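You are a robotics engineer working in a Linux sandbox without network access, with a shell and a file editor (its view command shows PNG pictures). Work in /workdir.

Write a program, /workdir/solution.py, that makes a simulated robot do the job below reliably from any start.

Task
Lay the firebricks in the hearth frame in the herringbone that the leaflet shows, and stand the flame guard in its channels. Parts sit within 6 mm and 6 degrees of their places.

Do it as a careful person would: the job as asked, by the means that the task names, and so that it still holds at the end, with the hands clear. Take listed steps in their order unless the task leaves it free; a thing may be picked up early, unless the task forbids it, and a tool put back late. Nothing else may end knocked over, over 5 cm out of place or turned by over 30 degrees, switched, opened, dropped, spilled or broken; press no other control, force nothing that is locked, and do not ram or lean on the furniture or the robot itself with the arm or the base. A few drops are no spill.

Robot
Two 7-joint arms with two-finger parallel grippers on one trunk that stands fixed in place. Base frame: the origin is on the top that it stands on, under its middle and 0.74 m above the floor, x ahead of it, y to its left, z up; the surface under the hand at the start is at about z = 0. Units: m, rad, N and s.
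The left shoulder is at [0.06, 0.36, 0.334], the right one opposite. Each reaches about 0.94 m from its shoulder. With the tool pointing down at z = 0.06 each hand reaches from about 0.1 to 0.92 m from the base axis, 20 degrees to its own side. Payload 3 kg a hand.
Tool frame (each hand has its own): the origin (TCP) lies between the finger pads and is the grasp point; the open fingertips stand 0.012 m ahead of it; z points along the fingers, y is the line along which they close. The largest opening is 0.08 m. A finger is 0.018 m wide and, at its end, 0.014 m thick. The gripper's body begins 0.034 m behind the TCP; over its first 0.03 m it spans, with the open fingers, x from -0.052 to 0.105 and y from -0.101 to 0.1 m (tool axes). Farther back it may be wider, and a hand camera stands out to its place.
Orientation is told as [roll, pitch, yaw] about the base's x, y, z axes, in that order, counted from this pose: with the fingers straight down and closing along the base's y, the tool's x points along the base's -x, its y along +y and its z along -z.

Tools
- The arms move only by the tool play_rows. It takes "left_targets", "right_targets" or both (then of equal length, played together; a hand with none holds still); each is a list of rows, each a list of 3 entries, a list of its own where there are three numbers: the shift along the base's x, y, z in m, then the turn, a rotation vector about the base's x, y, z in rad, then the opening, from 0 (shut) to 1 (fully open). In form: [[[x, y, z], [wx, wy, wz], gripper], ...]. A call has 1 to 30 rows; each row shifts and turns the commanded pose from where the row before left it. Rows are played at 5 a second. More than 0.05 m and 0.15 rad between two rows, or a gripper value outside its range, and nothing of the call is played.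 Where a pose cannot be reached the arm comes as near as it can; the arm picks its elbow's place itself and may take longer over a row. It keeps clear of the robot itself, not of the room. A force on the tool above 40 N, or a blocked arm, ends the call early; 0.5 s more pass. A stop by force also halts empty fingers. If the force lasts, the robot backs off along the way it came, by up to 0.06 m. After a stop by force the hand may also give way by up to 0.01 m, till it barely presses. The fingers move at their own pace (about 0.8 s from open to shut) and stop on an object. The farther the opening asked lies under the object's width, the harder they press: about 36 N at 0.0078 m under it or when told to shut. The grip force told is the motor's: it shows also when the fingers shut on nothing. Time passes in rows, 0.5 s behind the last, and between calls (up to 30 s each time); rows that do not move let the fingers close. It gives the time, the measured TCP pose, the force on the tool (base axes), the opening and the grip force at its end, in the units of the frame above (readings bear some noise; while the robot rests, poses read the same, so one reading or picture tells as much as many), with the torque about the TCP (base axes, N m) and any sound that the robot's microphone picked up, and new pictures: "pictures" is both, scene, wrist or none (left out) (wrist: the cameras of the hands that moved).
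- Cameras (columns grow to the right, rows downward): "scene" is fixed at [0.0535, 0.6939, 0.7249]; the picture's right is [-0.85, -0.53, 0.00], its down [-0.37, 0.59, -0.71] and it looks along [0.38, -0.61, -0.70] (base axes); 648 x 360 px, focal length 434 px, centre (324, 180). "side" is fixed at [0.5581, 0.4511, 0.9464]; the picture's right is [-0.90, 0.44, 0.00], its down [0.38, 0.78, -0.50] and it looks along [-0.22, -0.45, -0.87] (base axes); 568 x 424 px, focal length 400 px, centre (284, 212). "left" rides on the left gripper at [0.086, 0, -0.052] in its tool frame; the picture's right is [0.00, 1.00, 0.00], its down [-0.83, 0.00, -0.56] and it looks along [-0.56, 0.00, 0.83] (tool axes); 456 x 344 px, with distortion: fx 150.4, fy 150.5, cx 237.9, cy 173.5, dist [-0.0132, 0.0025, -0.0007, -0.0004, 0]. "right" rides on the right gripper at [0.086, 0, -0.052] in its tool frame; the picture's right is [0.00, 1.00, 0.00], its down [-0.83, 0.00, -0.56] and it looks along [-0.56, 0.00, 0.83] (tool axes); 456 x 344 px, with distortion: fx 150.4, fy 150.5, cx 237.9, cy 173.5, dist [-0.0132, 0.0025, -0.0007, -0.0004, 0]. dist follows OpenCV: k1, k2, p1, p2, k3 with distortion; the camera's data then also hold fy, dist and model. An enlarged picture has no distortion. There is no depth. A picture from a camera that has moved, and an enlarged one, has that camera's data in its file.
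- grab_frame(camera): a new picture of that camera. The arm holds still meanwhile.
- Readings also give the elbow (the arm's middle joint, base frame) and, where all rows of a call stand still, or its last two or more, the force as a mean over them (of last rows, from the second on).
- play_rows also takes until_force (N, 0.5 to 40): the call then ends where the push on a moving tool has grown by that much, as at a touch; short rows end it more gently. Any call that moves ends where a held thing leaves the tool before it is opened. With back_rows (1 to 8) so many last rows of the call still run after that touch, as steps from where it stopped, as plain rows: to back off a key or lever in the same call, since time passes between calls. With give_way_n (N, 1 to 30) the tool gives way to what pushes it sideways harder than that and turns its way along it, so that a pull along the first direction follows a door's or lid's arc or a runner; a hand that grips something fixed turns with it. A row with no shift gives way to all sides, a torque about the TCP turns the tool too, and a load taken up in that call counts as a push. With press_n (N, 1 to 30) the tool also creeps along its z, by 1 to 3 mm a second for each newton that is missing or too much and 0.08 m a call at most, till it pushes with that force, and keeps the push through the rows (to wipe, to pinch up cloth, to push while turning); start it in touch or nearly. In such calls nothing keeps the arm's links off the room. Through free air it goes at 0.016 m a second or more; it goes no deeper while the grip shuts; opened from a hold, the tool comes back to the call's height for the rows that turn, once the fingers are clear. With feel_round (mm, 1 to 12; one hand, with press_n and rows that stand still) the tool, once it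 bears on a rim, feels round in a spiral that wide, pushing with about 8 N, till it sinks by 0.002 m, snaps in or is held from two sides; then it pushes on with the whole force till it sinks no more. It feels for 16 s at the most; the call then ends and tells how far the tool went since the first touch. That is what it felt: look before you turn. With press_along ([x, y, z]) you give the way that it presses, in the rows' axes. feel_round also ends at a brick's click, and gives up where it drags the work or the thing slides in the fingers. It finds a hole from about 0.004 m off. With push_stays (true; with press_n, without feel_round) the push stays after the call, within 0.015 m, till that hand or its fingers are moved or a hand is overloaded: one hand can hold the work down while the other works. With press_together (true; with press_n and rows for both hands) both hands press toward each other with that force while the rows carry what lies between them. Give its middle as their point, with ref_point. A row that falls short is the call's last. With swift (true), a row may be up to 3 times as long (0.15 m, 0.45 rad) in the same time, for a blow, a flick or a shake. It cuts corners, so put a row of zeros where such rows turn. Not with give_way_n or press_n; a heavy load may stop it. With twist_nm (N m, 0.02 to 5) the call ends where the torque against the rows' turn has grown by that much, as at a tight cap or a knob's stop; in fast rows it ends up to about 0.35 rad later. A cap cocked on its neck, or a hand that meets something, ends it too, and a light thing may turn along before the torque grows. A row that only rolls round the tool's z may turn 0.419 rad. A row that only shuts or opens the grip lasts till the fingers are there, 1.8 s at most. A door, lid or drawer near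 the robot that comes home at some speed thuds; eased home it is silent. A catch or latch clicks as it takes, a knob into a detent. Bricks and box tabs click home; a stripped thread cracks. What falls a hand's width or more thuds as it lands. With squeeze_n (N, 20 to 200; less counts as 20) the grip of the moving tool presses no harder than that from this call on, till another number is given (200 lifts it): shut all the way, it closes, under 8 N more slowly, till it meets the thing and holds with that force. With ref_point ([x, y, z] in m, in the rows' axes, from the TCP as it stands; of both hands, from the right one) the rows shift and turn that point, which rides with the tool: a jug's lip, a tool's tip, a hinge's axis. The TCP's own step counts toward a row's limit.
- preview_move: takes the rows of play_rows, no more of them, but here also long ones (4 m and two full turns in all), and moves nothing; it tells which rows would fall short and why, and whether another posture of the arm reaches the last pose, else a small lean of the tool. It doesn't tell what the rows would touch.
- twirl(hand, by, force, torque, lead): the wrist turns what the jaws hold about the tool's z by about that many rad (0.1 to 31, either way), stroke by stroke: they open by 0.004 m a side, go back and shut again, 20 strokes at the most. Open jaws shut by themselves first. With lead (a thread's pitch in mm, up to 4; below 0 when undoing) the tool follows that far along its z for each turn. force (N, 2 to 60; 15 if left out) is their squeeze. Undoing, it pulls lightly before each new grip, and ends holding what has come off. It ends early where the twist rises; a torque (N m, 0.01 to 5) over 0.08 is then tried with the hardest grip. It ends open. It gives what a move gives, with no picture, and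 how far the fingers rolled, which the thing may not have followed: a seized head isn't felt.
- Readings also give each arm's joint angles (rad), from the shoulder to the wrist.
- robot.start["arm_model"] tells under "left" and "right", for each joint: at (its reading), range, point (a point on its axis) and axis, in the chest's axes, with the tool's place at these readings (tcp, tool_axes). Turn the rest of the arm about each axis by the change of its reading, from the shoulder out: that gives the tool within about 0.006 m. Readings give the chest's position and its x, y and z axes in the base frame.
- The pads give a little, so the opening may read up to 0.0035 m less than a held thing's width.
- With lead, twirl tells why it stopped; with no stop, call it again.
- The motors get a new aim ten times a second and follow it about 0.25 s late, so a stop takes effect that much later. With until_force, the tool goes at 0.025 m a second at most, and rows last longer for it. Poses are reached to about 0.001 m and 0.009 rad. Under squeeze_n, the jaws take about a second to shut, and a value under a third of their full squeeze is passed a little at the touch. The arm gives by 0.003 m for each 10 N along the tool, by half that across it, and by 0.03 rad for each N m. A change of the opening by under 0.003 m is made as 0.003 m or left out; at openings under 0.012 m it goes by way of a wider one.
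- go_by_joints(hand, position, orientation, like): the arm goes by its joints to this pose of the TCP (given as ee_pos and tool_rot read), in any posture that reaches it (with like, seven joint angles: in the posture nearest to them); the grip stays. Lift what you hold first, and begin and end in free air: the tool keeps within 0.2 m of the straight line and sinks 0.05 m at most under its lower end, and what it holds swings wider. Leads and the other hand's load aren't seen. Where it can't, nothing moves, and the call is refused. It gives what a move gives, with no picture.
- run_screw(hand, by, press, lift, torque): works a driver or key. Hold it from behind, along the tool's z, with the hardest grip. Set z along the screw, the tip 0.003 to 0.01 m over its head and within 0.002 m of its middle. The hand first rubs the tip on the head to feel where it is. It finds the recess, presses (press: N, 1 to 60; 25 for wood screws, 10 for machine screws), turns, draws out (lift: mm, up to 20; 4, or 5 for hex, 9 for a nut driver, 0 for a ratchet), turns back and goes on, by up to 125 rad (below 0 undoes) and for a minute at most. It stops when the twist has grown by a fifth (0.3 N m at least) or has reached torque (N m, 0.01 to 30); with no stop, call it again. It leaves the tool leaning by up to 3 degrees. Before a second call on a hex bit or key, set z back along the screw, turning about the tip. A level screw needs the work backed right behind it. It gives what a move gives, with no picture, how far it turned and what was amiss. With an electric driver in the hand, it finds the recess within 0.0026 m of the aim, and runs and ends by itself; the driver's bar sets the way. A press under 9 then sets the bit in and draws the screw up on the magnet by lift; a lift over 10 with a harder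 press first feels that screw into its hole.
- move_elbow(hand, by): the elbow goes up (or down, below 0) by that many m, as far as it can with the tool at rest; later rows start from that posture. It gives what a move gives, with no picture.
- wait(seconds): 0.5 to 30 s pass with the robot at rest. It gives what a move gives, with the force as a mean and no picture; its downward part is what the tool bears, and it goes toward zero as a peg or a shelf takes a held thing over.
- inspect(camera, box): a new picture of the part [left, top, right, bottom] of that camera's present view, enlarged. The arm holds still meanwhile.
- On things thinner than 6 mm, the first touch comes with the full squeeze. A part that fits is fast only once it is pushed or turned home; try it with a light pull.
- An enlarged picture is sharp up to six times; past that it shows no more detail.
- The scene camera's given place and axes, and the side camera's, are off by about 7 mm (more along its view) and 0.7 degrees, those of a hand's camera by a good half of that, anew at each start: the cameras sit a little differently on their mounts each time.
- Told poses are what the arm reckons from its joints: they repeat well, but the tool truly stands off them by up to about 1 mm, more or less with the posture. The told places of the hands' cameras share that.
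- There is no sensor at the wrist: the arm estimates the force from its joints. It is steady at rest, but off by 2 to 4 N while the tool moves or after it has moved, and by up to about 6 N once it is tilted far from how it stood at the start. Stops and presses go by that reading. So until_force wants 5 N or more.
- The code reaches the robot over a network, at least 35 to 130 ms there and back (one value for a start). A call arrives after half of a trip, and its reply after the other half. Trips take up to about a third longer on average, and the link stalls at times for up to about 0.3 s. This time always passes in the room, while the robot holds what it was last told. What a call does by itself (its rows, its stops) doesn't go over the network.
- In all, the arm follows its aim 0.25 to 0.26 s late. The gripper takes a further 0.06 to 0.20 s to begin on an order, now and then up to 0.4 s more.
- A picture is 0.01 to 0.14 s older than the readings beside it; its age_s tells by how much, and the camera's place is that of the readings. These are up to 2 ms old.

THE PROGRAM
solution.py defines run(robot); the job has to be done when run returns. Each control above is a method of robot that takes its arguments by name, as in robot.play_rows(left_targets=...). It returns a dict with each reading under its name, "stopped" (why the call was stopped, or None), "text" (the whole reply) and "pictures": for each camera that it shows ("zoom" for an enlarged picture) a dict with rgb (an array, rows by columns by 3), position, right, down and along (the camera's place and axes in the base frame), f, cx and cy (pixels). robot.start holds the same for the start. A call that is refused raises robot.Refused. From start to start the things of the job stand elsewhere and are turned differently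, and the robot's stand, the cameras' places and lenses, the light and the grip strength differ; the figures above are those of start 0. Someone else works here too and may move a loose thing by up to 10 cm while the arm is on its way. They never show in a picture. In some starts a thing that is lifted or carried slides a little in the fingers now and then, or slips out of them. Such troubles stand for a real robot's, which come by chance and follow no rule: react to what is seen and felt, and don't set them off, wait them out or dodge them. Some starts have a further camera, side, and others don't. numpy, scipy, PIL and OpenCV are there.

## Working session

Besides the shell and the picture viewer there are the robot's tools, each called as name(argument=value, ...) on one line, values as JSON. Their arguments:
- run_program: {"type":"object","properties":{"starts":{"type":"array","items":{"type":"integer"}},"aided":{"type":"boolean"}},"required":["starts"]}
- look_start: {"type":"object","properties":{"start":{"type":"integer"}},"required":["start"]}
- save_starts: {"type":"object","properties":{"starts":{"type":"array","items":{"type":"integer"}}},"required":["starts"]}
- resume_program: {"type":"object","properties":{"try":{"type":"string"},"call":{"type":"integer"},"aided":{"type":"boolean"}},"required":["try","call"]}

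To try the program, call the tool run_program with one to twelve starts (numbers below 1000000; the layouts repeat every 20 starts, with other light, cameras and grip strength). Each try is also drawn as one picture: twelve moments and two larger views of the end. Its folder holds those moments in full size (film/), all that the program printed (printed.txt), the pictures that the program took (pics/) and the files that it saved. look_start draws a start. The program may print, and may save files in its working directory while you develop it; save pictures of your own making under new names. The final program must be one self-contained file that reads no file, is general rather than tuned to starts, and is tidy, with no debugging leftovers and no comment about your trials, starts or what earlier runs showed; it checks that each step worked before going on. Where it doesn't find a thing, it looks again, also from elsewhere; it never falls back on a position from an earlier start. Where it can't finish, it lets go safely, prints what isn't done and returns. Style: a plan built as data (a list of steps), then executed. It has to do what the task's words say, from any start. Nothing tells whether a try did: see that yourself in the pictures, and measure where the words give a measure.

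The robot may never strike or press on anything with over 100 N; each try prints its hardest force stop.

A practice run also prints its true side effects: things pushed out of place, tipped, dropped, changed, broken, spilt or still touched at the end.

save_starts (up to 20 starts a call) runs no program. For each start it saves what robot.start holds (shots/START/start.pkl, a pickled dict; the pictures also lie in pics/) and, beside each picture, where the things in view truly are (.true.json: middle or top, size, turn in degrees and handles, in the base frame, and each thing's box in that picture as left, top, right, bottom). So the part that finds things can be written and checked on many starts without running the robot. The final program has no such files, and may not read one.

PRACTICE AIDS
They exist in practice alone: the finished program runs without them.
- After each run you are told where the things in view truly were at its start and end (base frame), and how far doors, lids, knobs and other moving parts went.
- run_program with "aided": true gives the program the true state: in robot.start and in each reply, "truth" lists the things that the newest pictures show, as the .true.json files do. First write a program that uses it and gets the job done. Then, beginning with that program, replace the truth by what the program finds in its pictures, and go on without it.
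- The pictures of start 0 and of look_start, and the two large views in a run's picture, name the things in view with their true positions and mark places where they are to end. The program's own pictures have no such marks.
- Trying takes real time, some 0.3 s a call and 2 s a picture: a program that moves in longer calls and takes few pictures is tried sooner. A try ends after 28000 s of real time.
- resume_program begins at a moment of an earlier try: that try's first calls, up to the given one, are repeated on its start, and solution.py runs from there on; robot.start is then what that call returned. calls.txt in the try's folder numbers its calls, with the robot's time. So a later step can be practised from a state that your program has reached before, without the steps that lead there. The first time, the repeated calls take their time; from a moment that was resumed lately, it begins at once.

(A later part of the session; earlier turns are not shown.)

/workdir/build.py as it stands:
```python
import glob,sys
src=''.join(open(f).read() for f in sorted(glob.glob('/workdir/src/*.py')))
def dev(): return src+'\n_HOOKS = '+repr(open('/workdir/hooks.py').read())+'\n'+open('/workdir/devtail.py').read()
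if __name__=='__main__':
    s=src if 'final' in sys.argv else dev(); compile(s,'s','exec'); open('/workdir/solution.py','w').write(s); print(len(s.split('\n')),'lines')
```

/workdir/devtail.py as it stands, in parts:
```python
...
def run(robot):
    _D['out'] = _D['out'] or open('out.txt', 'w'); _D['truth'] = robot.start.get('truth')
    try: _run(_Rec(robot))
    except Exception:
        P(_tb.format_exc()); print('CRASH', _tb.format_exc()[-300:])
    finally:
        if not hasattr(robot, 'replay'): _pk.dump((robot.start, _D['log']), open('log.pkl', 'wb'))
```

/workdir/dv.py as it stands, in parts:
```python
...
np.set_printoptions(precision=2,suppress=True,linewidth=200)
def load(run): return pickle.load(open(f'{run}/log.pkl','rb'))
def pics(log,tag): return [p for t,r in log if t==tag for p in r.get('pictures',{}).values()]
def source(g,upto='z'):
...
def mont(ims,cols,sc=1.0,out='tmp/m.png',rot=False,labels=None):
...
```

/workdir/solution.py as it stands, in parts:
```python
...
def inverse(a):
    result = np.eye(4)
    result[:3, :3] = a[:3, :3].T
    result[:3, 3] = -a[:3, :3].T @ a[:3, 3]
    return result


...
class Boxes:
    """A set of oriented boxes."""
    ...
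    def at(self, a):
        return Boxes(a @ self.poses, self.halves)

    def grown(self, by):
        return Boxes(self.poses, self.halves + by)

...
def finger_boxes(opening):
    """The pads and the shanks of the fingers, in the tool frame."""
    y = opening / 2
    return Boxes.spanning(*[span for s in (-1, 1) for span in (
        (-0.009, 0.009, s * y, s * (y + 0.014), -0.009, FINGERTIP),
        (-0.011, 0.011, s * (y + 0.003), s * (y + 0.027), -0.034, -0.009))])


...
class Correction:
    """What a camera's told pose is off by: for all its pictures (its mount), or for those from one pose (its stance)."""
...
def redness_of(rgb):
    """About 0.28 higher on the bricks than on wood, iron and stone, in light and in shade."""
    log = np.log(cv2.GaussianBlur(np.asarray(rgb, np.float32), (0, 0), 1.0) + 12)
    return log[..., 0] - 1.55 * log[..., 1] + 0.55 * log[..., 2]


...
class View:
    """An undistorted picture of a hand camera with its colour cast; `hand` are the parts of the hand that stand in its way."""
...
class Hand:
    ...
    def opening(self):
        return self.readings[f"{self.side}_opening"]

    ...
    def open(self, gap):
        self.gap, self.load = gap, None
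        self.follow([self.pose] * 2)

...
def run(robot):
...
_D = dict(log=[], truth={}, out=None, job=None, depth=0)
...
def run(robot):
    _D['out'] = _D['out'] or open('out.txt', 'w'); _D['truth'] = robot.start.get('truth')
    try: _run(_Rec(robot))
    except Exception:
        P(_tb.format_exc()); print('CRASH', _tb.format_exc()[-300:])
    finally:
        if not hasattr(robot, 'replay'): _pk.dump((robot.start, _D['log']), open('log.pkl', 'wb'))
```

run_program(starts=[1], aided=true)

```text
start 1: the program ran to its end; ended at 628 s after 581 calls; force stops 0; side effects: none; picture: runs/010_start1/film.png
truly, at the start (base frame, m): hearth frame middle [0.388, -0.033, 0.015], turned 87.0 degrees; long firebrick middle [0.387, -0.5, 0.018], turned 13.0 degrees; square firebrick middle [0.403, -0.403, 0.019], turned 35.0 degrees; long firebrick middle [0.339, -0.273, 0.019], turned -177.0 degrees; square firebrick middle [0.442, -0.317, 0.019], turned -36.0 degrees; long firebrick middle [0.203, -0.462, 0.018], turned -48.0 degrees; long firebrick middle [0.207, -0.272, 0.018], turned 40.0 degrees; long firebrick middle [0.469, 0.278, 0.019], turned -92.0 degrees; long firebrick middle [0.319, 0.349, 0.019], turned -99.0 degrees; long firebrick middle [0.218, 0.194, 0.019], turned -67.0 degrees; square firebrick middle [0.321, 0.204, 0.019], turned -158.0 degrees; square firebrick middle [0.452, 0.398, 0.018], turned -155.0 degrees; long firebrick middle [0.235, 0.362, 0.019], turned -99.0 degrees; flame guard middle [0.51, -0.365, 0.038], turned -90.0 degrees; parts board middle [0.375, -0.365, 0.017], turned -90.0 degrees; firebrick hearth leaflet middle [0.647, -0.048, 0.133], turned -90.0 degrees
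truly, at the end (base frame, m): hearth frame middle [0.388, -0.033, 0.015], turned 87.0 degrees; long firebrick middle [0.387, -0.5, 0.018], turned 13.0 degrees; square firebrick middle [0.403, -0.403, 0.019], turned 35.0 degrees; long firebrick middle [0.45, 0.014, 0.015], turned -3.0 degrees; square firebrick middle [0.471, -0.038, 0.015], turned -3.0 degrees; long firebrick middle [0.203, -0.462, 0.018], turned -48.0 degrees; long firebrick middle [0.207, -0.272, 0.018], turned 40.0 degrees; long firebrick middle [0.469, -0.113, 0.015], turned -93.0 degrees; long firebrick middle [0.319, 0.349, 0.019], turned -99.0 degrees; long firebrick middle [0.402, 0.068, 0.015], turned 177.0 degrees; square firebrick middle [0.476, 0.064, 0.015], turned 177.0 degrees; square firebrick middle [0.452, 0.398, 0.018], turned -155.0 degrees; long firebrick middle [0.235, 0.362, 0.019], turned -99.0 degrees; flame guard middle [0.51, -0.365, 0.038], turned -90.0 degrees; parts board middle [0.338, 0.28, 0.004], turned -99.0 degrees; firebrick hearth leaflet middle [0.647, -0.048, 0.133], turned -90.0 degrees
lay brick 1: the brick is not where it was
lay brick 5: the frame is not where it was
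find the frame: the hearth frame is not to be seen
find the frame: the hearth frame is not to be seen
find the frame: the hearth frame is not to be seen
find the frame: the hearth frame is not to be seen
find the frame: the hearth frame is not to be seen
find the frame: the hearth frame is not to be seen
find the frame: the hearth frame is not to be seen
find the frame: the hearth frame is not to be seen
find the frame: the hearth frame is not to be seen
find the frame: the hearth frame is not to be seen
find the frame: the hearth frame is not to be seen
find the frame: the hearth frame is not to be seen
find the frame: the hearth frame is not to be seen
find the frame: the hearth frame is not to be seen
find the frame: the hearth frame is not to be seen
find the frame: the hearth frame is not to be seen
find the frame: the hearth frame is not to be seen
find the frame: the hearth frame is not to be seen
find the frame: the hearth frame is not to be seen
find the frame: the hearth frame is not to be seen
find the frame: the hearth frame is not to be seen
find the frame: the hearth frame is not to be seen
find the frame: the hearth frame is not to be seen
find the frame: the hearth frame is not to be seen
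find the frame: the hearth frame is not to be seen
find the frame: the hearth frame is not to be seen
find the frame: the hearth frame is not to be seen
find the frame: the hearth frame is not to be seen
Not done: find the frame, find the parts, lay brick 6, lay brick 7, lay brick 8, lay brick 9, lay brick 10, lay brick 11, lay brick 12, withdraw the hands
```

```bash
cd /workdir; cut -c1-200 runs/010_start1/out.txt | head -100; du -sh runs/010_start1
```

```text
[6] read_leaflet (554.3,-45.7,0.0 y-0.9 t0.0) m0.00/0 err[166.3 -12.7 -15. ] 2.1/0.0 4s
[10] find_frame (396.9,-32.1,0.3 y86.2 t0.3) m0.00/0 err[-0.2  1.5  0.3] -0.8/0.3 4s
[24] calibrate left [-2.1  1.8  2. ] [ 4.7 -7.6  0.9] (396.7,-34.2,-0.3 y86.7 t0.0) m1.00/1059 err[-0.3 -0.7 -0.3] -0.3/0.0 leaflet (554.3,-45.7,0.0 y-0.9 t0.0) 0.00 12s
[38] calibrate right [1.  0.4 0.1] [ 2.  -4.5 -6.5] (396.7,-32.5,-0.1 y86.6 t0.0) m1.00/1056 err[-0.3  1.  -0.1] -0.4/0.0 leaflet (550.7,-46.7,1.3 y-0.5 t0.1) 1.00 12s
[54] follow_hearth (396.8,-32.5,0.1 y86.6 t0.0) m0.00/0 err[-0.2  1.   0.1] -0.4/0.0 0s
[64] find_parts laid 0 loose 12 wall -0.686 guard (510.0,-364.0,38.0 y90.2 t0.0) m1.11/0 err[0. 1. 0.] 0.2/0.0
      (338.9,-272.1,19.0 y2.4 t2.3) 2 m0.92
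      (206.8,-271.0,17.9 y40.1 t8.8) 2 m0.98
      (202.2,-461.5,16.2 y131.6 t7.7) 2 m0.99
      (402.5,-401.8,19.4 y35.7 t1.9) 1 m1.00
      (441.9,-316.2,18.5 y54.0 t1.2) 1 m0.99
      (386.7,-498.9,17.4 y12.5 t13.2) 2 m0.99
      (234.1,361.4,19.0 y81.1 t0.8) 2 m0.99
      (217.9,193.8,19.9 y113.1 t1.3) 2 m1.00
      (318.0,348.4,18.6 y81.1 t1.8) 2 m0.96
      (467.9,277.4,18.6 y88.1 t0.5) 2 m1.00
      (320.2,203.8,19.4 y22.1 t1.0) 1 m1.00
      (452.1,397.9,17.1 y24.4 t13.9) 1 m1.00 25s
[64] lay ==== the long brick at column 1, row 1
[64] choose left cost 0.00 room 13.3 brick (467.9,277.4,18.6 y-91.9 t0.5) tool (0.0,0.0,15.0 y180.0 t0.0) aside 0 0s
[68] take TROUBLE the brick is not where it was
[68] lay TROUBLE the brick is not where it was
[75] find_frame (396.5,-32.4,-0.1 y86.6 t0.2) m0.00/0 err[-0.5  1.2 -0.2] -0.4/0.2 8s
[91] follow_hearth (396.8,-32.4,-0.0 y86.6 t0.0) m0.00/0 err[-0.2  1.1 -0. ] -0.4/0.0 0s
[101] find_parts laid 0 loose 12 wall -0.686 guard (510.0,-364.0,38.0 y90.2 t0.0) m1.11/0 err[0. 1. 0.] 0.2/0.0
      (202.3,-461.0,16.6 y131.6 t7.4) 2 m0.98
      (338.7,-271.9,19.1 y2.5 t1.0) 2 m0.91
      (386.5,-498.5,17.6 y12.2 t12.4) 2 m0.99
      (441.5,-316.0,18.6 y54.5 t1.7) 1 m0.99
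      (206.9,-270.4,17.7 y41.0 t7.5) 2 m0.95
      (402.5,-401.4,18.2 y35.6 t1.4) 1 m1.00
      (233.8,362.6,18.0 y81.4 t0.8) 2 m0.99
      (217.6,193.9,19.2 y113.1 t1.0) 2 m0.99
      (318.0,349.4,17.6 y81.1 t2.0) 2 m0.99
      (428.7,207.0,19.7 y85.5 t0.1) 2 m0.98
      (320.2,204.5,19.1 y21.2 t2.2) 1 m1.00
      (451.9,398.1,17.3 y25.3 t12.5) 1 m1.00 24s
[101] lay ==== the long brick at column 1, row 1
[101] choose left cost 0.00 room 14.7 brick (428.7,207.0,19.7 y-94.5 t0.1) tool (0.0,0.0,15.0 y180.0 t0.0) aside 0 0s
[111] check_hold tool-in-brick (-1.5,0.4,15.0 y-180.0 t0.2) 2(428.8,203.9,52.1 y-94.4 t0.7) m1.00/327 err[-0.2 -2.1 -1.9] -0.4/0.7 0s
[111] take opening 0.0483 q[-0.1  0.2  0.4  2.7 -0.3  0.3 -1. ] 13s
[115] check_hold tool-in-brick (-0.9,0.5,14.3 y-180.0 t0.4) 2(466.8,-111.6,43.5 y-93.7 t0.5) m1.00/327 err[-1.2 -1.6 -1.5] 0.3/-0.5 0s
[115] follow_hearth (396.5,-34.0,0.1 y86.8 t0.0) m0.00/0 err[-0.5 -0.5  0.1] -0.2/0.0 0s
[115] aim [ 0.  -0.8] free [0. 0. 0.] 0s
[124] let_in drop 0.5 miss [-0.1  0.4  0.5] [ 0.3 -3.1  5.5] F[1.0, -1.0, -1.9] 11s
[128] follow_hearth (396.5,-34.3,-0.1 y86.7 t0.0) m0.00/0 err[-0.5 -0.8 -0.1] -0.3/0.0 0s
[128] is_seated True off(1.3,-0.7,-1.0 y-179.6 t0.3) 2(467.9,-112.2,13.9 y-92.9 t0.2) m0.99/321 err[-1.1 -1.2 -1.1] 0.1/0.2 0s
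[128] lay ==== the square brick at column 3, row 1
[128] choose left cost 0.24 room 10.0 brick (441.5,-316.0,18.6 y-35.5 t1.7) tool (-12.0,0.0,15.0 y180.0 t0.0) aside 0 1s
[138] check_hold tool-in-brick (-12.8,0.8,15.0 y179.8 t1.3) 1(442.4,-319.8,53.0 y-35.7 t1.0) m0.97/311 err[ 1.4 -1.8 -1. ] 0.3/1.0 0s
[138] take opening 0.0483 q[ 0.9  1.1  0.2  1.1 -0.2  1.   0.5] 8s
[142] check_hold tool-in-brick (-12.4,0.4,16.4 y-179.5 t0.8) 1(471.7,-38.1,41.8 y-3.8 t1.9) m0.97/311 err[ 1.7 -1.1 -2.2] -0.8/0.9 0s
[142] follow_hearth (397.0,-34.4,-0.2 y86.6 t0.0) m0.00/0 err[-0.  -0.9 -0.2] -0.4/0.0 0s
[142] aim [ 1.5 -0.8] free [0.1 1.  0. ] 0s
[145] check_hold tool-in-brick (-12.9,0.3,16.9 y-179.4 t0.9) 1(473.5,-34.2,42.8 y-3.5 t0.4) m0.97/311 err[ 2.5 -1.2 -2.2] -0.5/-0.6 0s
[145] follow_hearth (396.9,-34.5,-0.2 y86.7 t0.0) m0.00/0 err[-0.1 -1.  -0.2] -0.3/0.0 0s
[145] aim [ 1.5 -0.8] free [ 0.1  1.  -0. ] 0s
[154] let_in drop 6.5 miss [ 0.1 -0.2  0.5] [-1.  -4.1 -1.4] F[3.3, 0.8, 1.4] 10s
[158] follow_hearth (396.8,-34.3,-0.2 y86.6 t0.0) m0.00/0 err[-0.2 -0.7 -0.2] -0.4/0.0 0s
[158] is_seated True off(1.4,-0.1,-1.9 y-89.5 t0.5) 1(471.9,-37.3,12.8 y-2.9 t0.5) m1.00/279 err[ 0.9 -1.3 -2.2] 0.1/0.5 0s
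[158] lay ==== the long brick at column 4, row 1
[158] choose left cost 0.00 room 13.3 brick (338.7,-271.9,19.1 y-177.5 t1.0) tool (0.0,0.0,15.0 y180.0 t0.0) aside 0 0s
[168] check_hold tool-in-brick (-0.4,-0.4,15.1 y-179.9 t0.4) 2(337.0,-274.2,53.1 y-177.2 t0.4) m1.00/333 err[-2.  -1.2 -0.9] -0.2/0.4 0s
[168] take opening 0.0483 q[ 0.6  0.9  0.7  1.6 -0.7  0.9 -1.6] 12s
[172] check_hold tool-in-brick (0.0,0.0,15.8 y-179.7 t0.5) 2(450.0,11.6,42.4 y-3.7 t0.1) m1.00/333 err[ 1.  -1.4 -1.6] -0.7/-0.9 0s
[172] follow_hearth (396.8,-34.1,-0.4 y86.6 t0.0) m0.00/0 err[-0.2 -0.5 -0.4] -0.4/0.0 0s
[172] aim [ 0.8 -0.8] free [0.1 1.  0. ] 0s
[181] let_in drop 7.0 miss [0.1 0.3 1. ] [-2.3  0.3  1.9] F[-0.7, 1.8, 1.8] 11s
[185] follow_hearth (396.8,-34.4,-0.3 y86.6 t0.0) m0.00/0 err[-0.2 -0.8 -0.3] -0.4/0.0 0s
[185] is_seated True off(-0.5,-1.2,-1.2 y-179.6 t0.1) 2(450.2,13.8,13.5 y-3.0 t0.1) m1.00/313 err[ 0.2 -1.2 -1.5] -0.0/0.1 0s
[185] lay ==== the square brick at column 5, row 1
[185] choose right cost 0.00 room 13.1 brick (320.2,204.5,19.1 y21.2 t2.2) tool (0.0,0.0,15.0 y180.0 t0.0) aside 0 1s
[197] check_hold tool-in-brick (-0.5,-0.5,14.6 y179.9 t1.4) 1(322.2,206.5,53.1 y21.8 t0.9) m1.00/313 err[ 1.2  0.5 -0.9] -0.2/0.9 0s
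[197] take opening 0.0483 q[ 0.8  0.6  0.3  1.9 -0.3  0.6  1. ] 14s
[201] check_hold tool-in-brick (0.5,-0.6,15.4 y-179.9 t0.6) 1(477.3,60.1,42.8 y-3.4 t1.9) m1.00/313 err[ 1.3  0.1 -1.2] -0.4/0.9 0s
[201] follow_hearth (396.8,-32.8,0.1 y86.7 t0.0) m0.00/0 err[-0.1  0.7  0.1] -0.3/0.0 0s
[201] aim [ 0.7 -0.8] free [0.1 1.  0. ] 0s
[204] check_hold tool-in-brick (-0.8,-0.6,15.3 y-179.8 t0.6) 1(478.8,67.4,42.9 y-3.5 t0.1) m1.00/313 err[ 1.8  0.4 -2.1] -0.5/-0.9 0s
[204] follow_hearth (396.9,-32.6,0.0 y86.6 t0.0) m0.00/0 err[-0.1  0.9  0. ] -0.4/0.0 0s
[204] aim [ 0.7 -0.8] free [0.1 1.  0. ] 0s
[213] let_in drop 8.0 miss [-0.4  0.5 -0.1] [-5.1 -2.   3.2] F[0.2, -0.8, -1.6] 9s
[217] follow_hearth (396.9,-32.6,0.0 y86.6 t0.0) m0.00/0 err[-0.1  1.   0. ] -0.4/0.0 0s
[217] is_seated True off(1.5,0.7,-2.2 y-89.9 t0.3) 1(477.0,64.3,12.8 y-3.3 t0.3) m1.00/287 err[ 1.   0.3 -2.2] -0.3/0.3 0s
[217] lay ==== the long brick at column 5, row 2
[217] choose right cost 0.00 room 13.6 brick (217.6,193.9,19.2 y113.1 t1.0) tool (0.0,0.0,15.0 y180.0 t0.0) aside 0 0s
[227] check_hold tool-in-brick (-0.6,0.2,15.5 y-179.7 t0.6) 2(218.2,195.9,52.8 y113.2 t0.4) m0.99/334 err[ 0.2  1.9 -1.2] 0.2/0.4 0s
[227] take opening 0.0483 q[ 0.7  0.6  0.6  2.1 -0.6  0.6 -0.3] 12s
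[231] check_hold tool-in-brick (0.8,-0.2,15.5 y-179.6 t0.8) 2(400.6,67.7,43.4 y-3.4 t0.4) m0.99/334 err[ 0.6  0.7 -1.6] -0.4/0.4 0s
[231] follow_hearth (396.8,-32.9,-0.3 y86.6 t0.0) m0.00/0 err[-0.1  0.6 -0.3] -0.4/0.0 0s
[231] aim [0.7 0.5] free [-0.9  1.1  0. ] 0s
[240] let_in drop 8.0 miss [ 0.1 -0.2  0.5] [3.5 5.3 0.8] F[-1.2, 0.4, -1.9] 11s
[244] follow_hearth TROUBLE the frame is not where it was
[244] lay TROUBLE the frame is not where it was
[257] find_frame TROUBLE the hearth frame is not to be seen
[269] find_frame TROUBLE the hearth frame is not to be seen
[281] find_frame TROUBLE the hearth frame is not to be seen
[293] find_frame TROUBLE the hearth frame is not to be seen
[305] find_frame TROUBLE the hearth frame is not to be seen
[317] find_frame TROUBLE the hearth frame is not to be seen
[329] find_frame TROUBLE the hearth frame is not to be seen
56M	runs/010_start1
```

```bash
cd /workdir; ls runs/010_start1/pics | sed -n 1,12p; sed -n 1,8p runs/010_start1/calls.txt | cut -c1-200; cat > rp.py <<'E'
"""Offline replay: replay(run, upto, cap) runs the dev build on the logged replies."""
import pickle,glob,cv2,numpy as np,sys,os,io,types
sys.path.insert(0,'/workdir')
import build,dv
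from dv import mont,draw
class Stop(BaseException): pass
class Replay:
    replay=True
    class Refused(Exception): pass
    def __init__(s,run,upto=10**9):
        s.start,s.log=pickle.load(open(f'{run}/log.pkl','rb')); s.k=0; s.upto=upto
        z=sorted(glob.glob(f'{run}/pics/*_zoom.png'),key=lambda f:int(os.path.basename(f).split('_')[0]))
        ks=[k for k,c in enumerate(s.log) if c[0]=='inspect']; s.png=dict(zip(ks,z)); assert len(ks)==len(z),(len(ks),len(z))
    def reply(s,k):
        r=dict(s.log[k][2])
        if k in s.png: r['pictures']={'zoom':dict(r['pictures']['zoom'],rgb=cv2.imread(s.png[k])[...,::-1].copy())}
        return r
    def __getattr__(s,name):
        def call(**kw):
            if s.k>=min(s.upto,len(s.log)): raise Stop()
            n,a,r=s.log[s.k]
            if n!=name: print('DIVERGED at',s.k,n,name); raise Stop()
            s.k+=1
            if isinstance(r,str): raise s.Refused(r)
            return s.reply(s.k-1)
        return call
def module(out=None):
    m=types.ModuleType('sol'); sys.modules['sol']=m; exec(compile(build.dev(),'solution.py','exec'),m.__dict__); m._D['out']=out or io.StringIO(); dv.G=m.__dict__; return m
def replay(run,upto=10**9,out=None,setup=None):
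    m=module(out); J=m.Job; box={}
    class Job(J):
        def __init__(s,r): J.__init__(s,r); box['job']=s
    m.Job=Job
    if setup: setup(m)
    try: m.run(Replay(run,upto))
    except Stop: pass
    return m,box['job']
def view_at(m,R,k,mount,cast=None):
    """The view of log entry k (an inspect call)."""
    r=R.reply(k); side=R.log[k][1]['camera']; p=r['pictures']['zoom']
    if cast is None: cast=float(np.median(m.redness_of(R.start['pictures'][side]['rgb'])))
    v=m.View(p,cast,mount,m.Correction(),m.Boxes())
    v.hand=(m.finger_boxes(r[side+'_opening']).grown(0.0015)+m.PALM).at(v.told@m.inverse(m.CAMERA)); v.reply=r; v.side=side; return v
E
cat > tmp/t22.py <<'E'
import sys; sys.path.insert(0,'.')
from rp import *
m=module(); R=Replay('runs/010_start1')
mont([255*(R.reply(k)['pictures']['zoom']['rgb']/255)**0.8 for k in (229,230,242,243,183,184)],3,1.0,rot=True)
E
python tmp/t22.py
```

```text
000_left.json
000_left.png
000_right.json
000_right.png
000_scene.json
000_scene.png
000_side.json
000_side.png
006_zoom.json
006_zoom.png
007_zoom.json
007_zoom.png
1 0.1 s preview_move
2 2.7 s play_rows
3 2.8 s preview_move
4 5.1 s play_rows
5 5.2 s inspect
6 5.3 s inspect
7 5.4 s preview_move
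8 8.2 s play_rowsTraceback (most recent call last):
  File "/workdir/tmp/t22.py", line 3, in <module>
    m=module(); R=Replay('runs/010_start1')
                  ~~~~~~^^^^^^^^^^^^^^^^^^^
  File "/workdir/rp.py", line 11, in __init__
    s.start,s.log=pickle.load(open(f'{run}/log.pkl','rb')); s.k=0; s.upto=upto
                              ~~~~^^^^^^^^^^^^^^^^^^^^^^^
FileNotFoundError: [Errno 2] No such file or directory: 'runs/010_start1/log.pkl'
```

View /workdir/tmp/m.png

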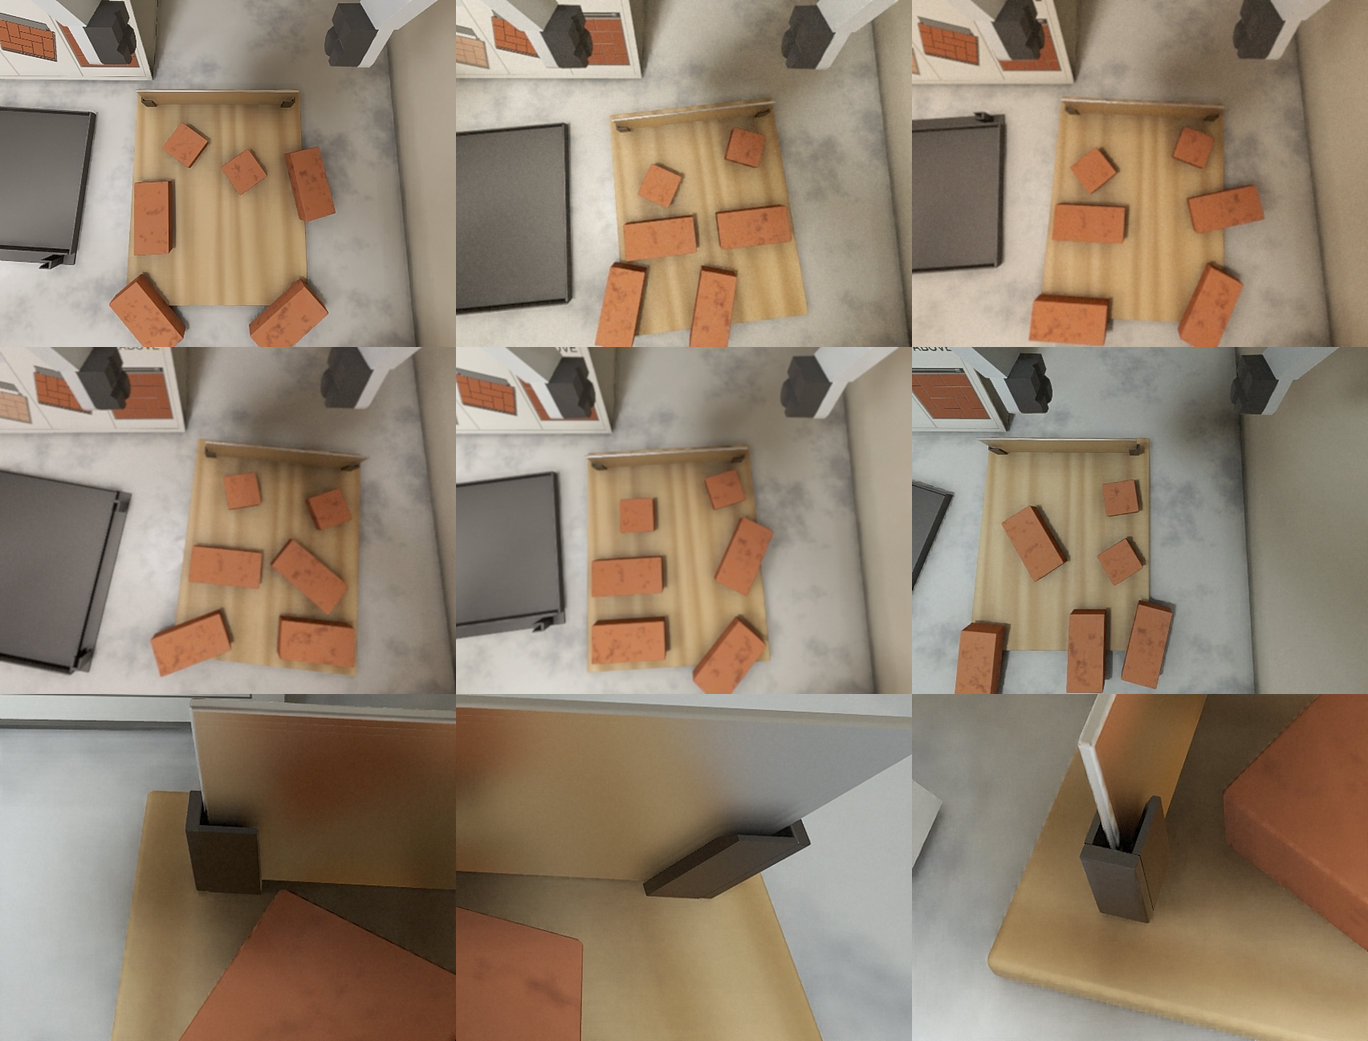

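```bash
cd /workdir; sed -i "s/if not hasattr(robot, 'replay'):/if not _D.get('replay'):/" devtail.py; sed -i "s/m._D\['out'\]=out or io.StringIO();/m._D['out']=out or io.StringIO(); m._D['replay']=True;/" rp.py; ls runs/010_start1/pics/*zoom.png | wc -l; grep -c inspect runs/010_start1/calls.txt;  ls runs/010_start1/pics/*zoom.png | sed 's/.*\///; s/_zoom.png//' | tr '\n' ' ' | cut -c1-900; python - <<'E'
from dv import *
import os
f=lambda k: cv2.imread(f'runs/010_start1/pics/{k+2:03d}_zoom.png')[...,::-1]
mont([255*(f(k)/255)**0.8 for k in (229,230,242,243,183,184)],3,1.0,rot=True)
E
```

```text
256
256
006 007 010 011 017 018 022 023 026 027 033 034 038 039 042 043 047 048 051 052 056 057 060 061 067 068 072 073 077 078 086 087 090 091 095 096 100 101 104 105 111 112 116 117 121 122 128 129 132 133 147 148 151 152 158 159 163 164 166 167 180 181 185 186 191 192 196 197 210 211 217 218 223 224 227 228 231 232 245 246 249 250 255 256 260 261 273 274 279 280 283 284 287 288 292 293 296 297 300 301 304 305 309 310 313 314 317 318 322 323 326 327 330 331 334 335 339 340 343 344 347 348 351 352 355 356 360 361 364 365 368 369 372 373 377 378 381 382 385 386 389 390 393 394 398 399 402 403 406 407 410 411 414 415 419 420 423 424 427 428 431 432 435 436 439 441 444 445 448 449 452 453 456 457 460 461 465 466 469 470 473 474 477 478 481 482 485 486 490 491 494 495 498 499 502 503 506 507 510 511 515 516 519 520 523 524 527 528 531 532 535 536 539 540 544 545 548 549 552 553 556 557 560 561 564 [ WARN:0@0.020] global loadsave.cpp:275 findDecoder imread_('runs/010_start1/pics/244_zoom.png'): can't open/read file: check file path/integrity
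Traceback (most recent call last):
  File "<stdin>", line 4, in <module>
  File "<stdin>", line 3, in <lambda>
TypeError: 'NoneType' object is not subscriptable
```

View /workdir/tmp/m.png

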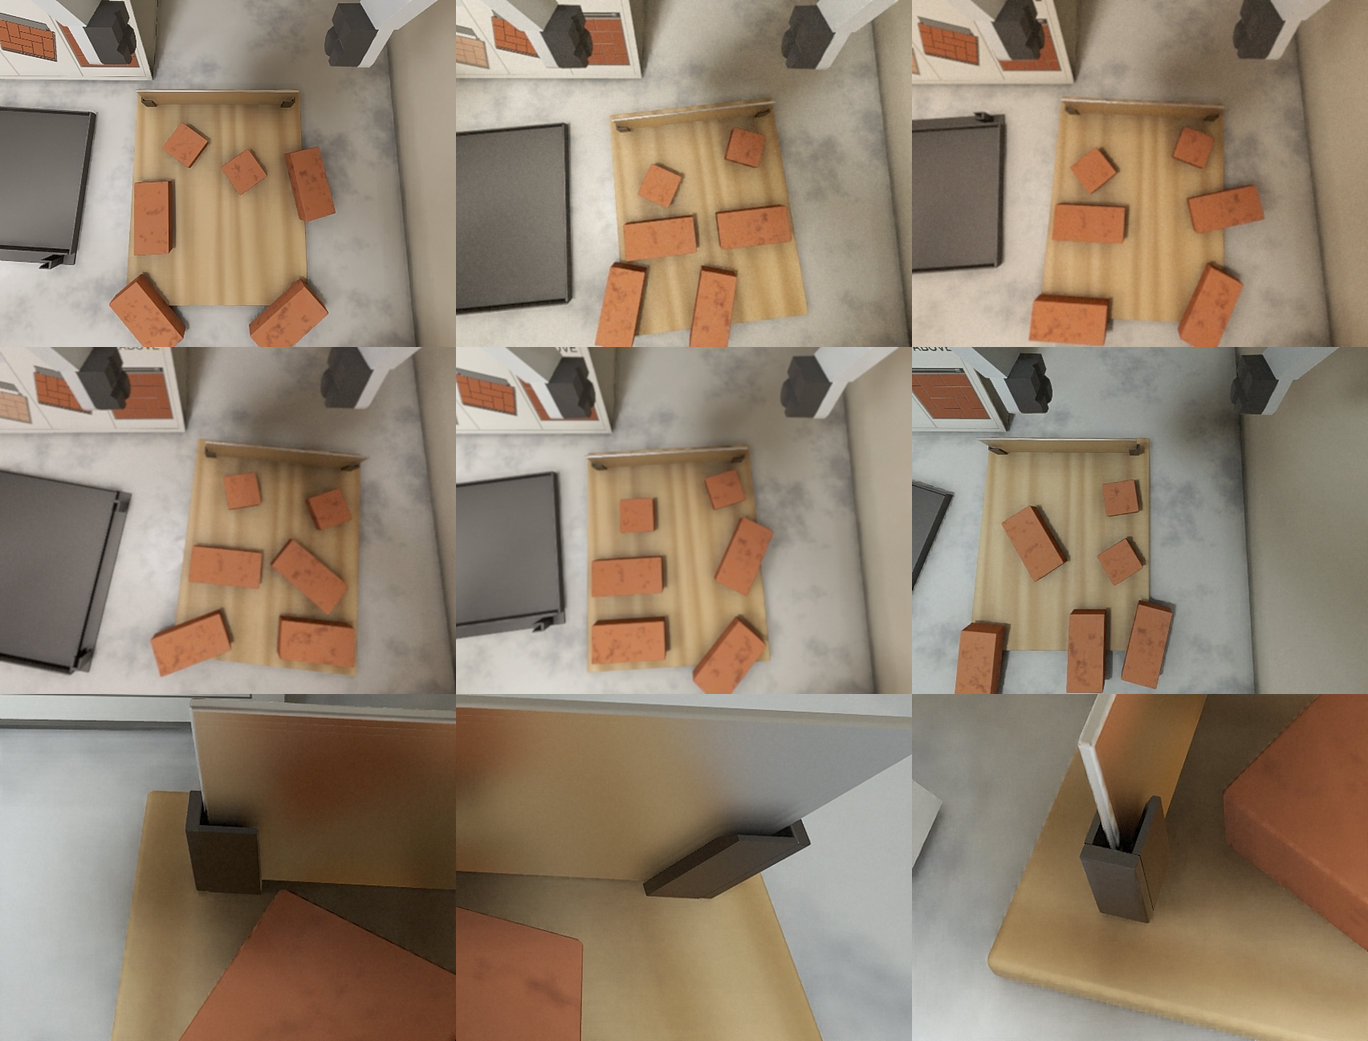

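```bash
cd /workdir; cat >> dv.py <<'E'

import os
if os.path.exists('/workdir/tmp/m.png'): os.remove('/workdir/tmp/m.png')
E
python - <<'E'
from dv import *
f=lambda k: cv2.imread(f'runs/010_start1/pics/{k:03d}_zoom.png')[...,::-1]
mont([255*(f(k)/255)**0.8 for k in (231,232,245,246,185,186)],3,1.0,rot=True)
E
```

```text
(no output)
```

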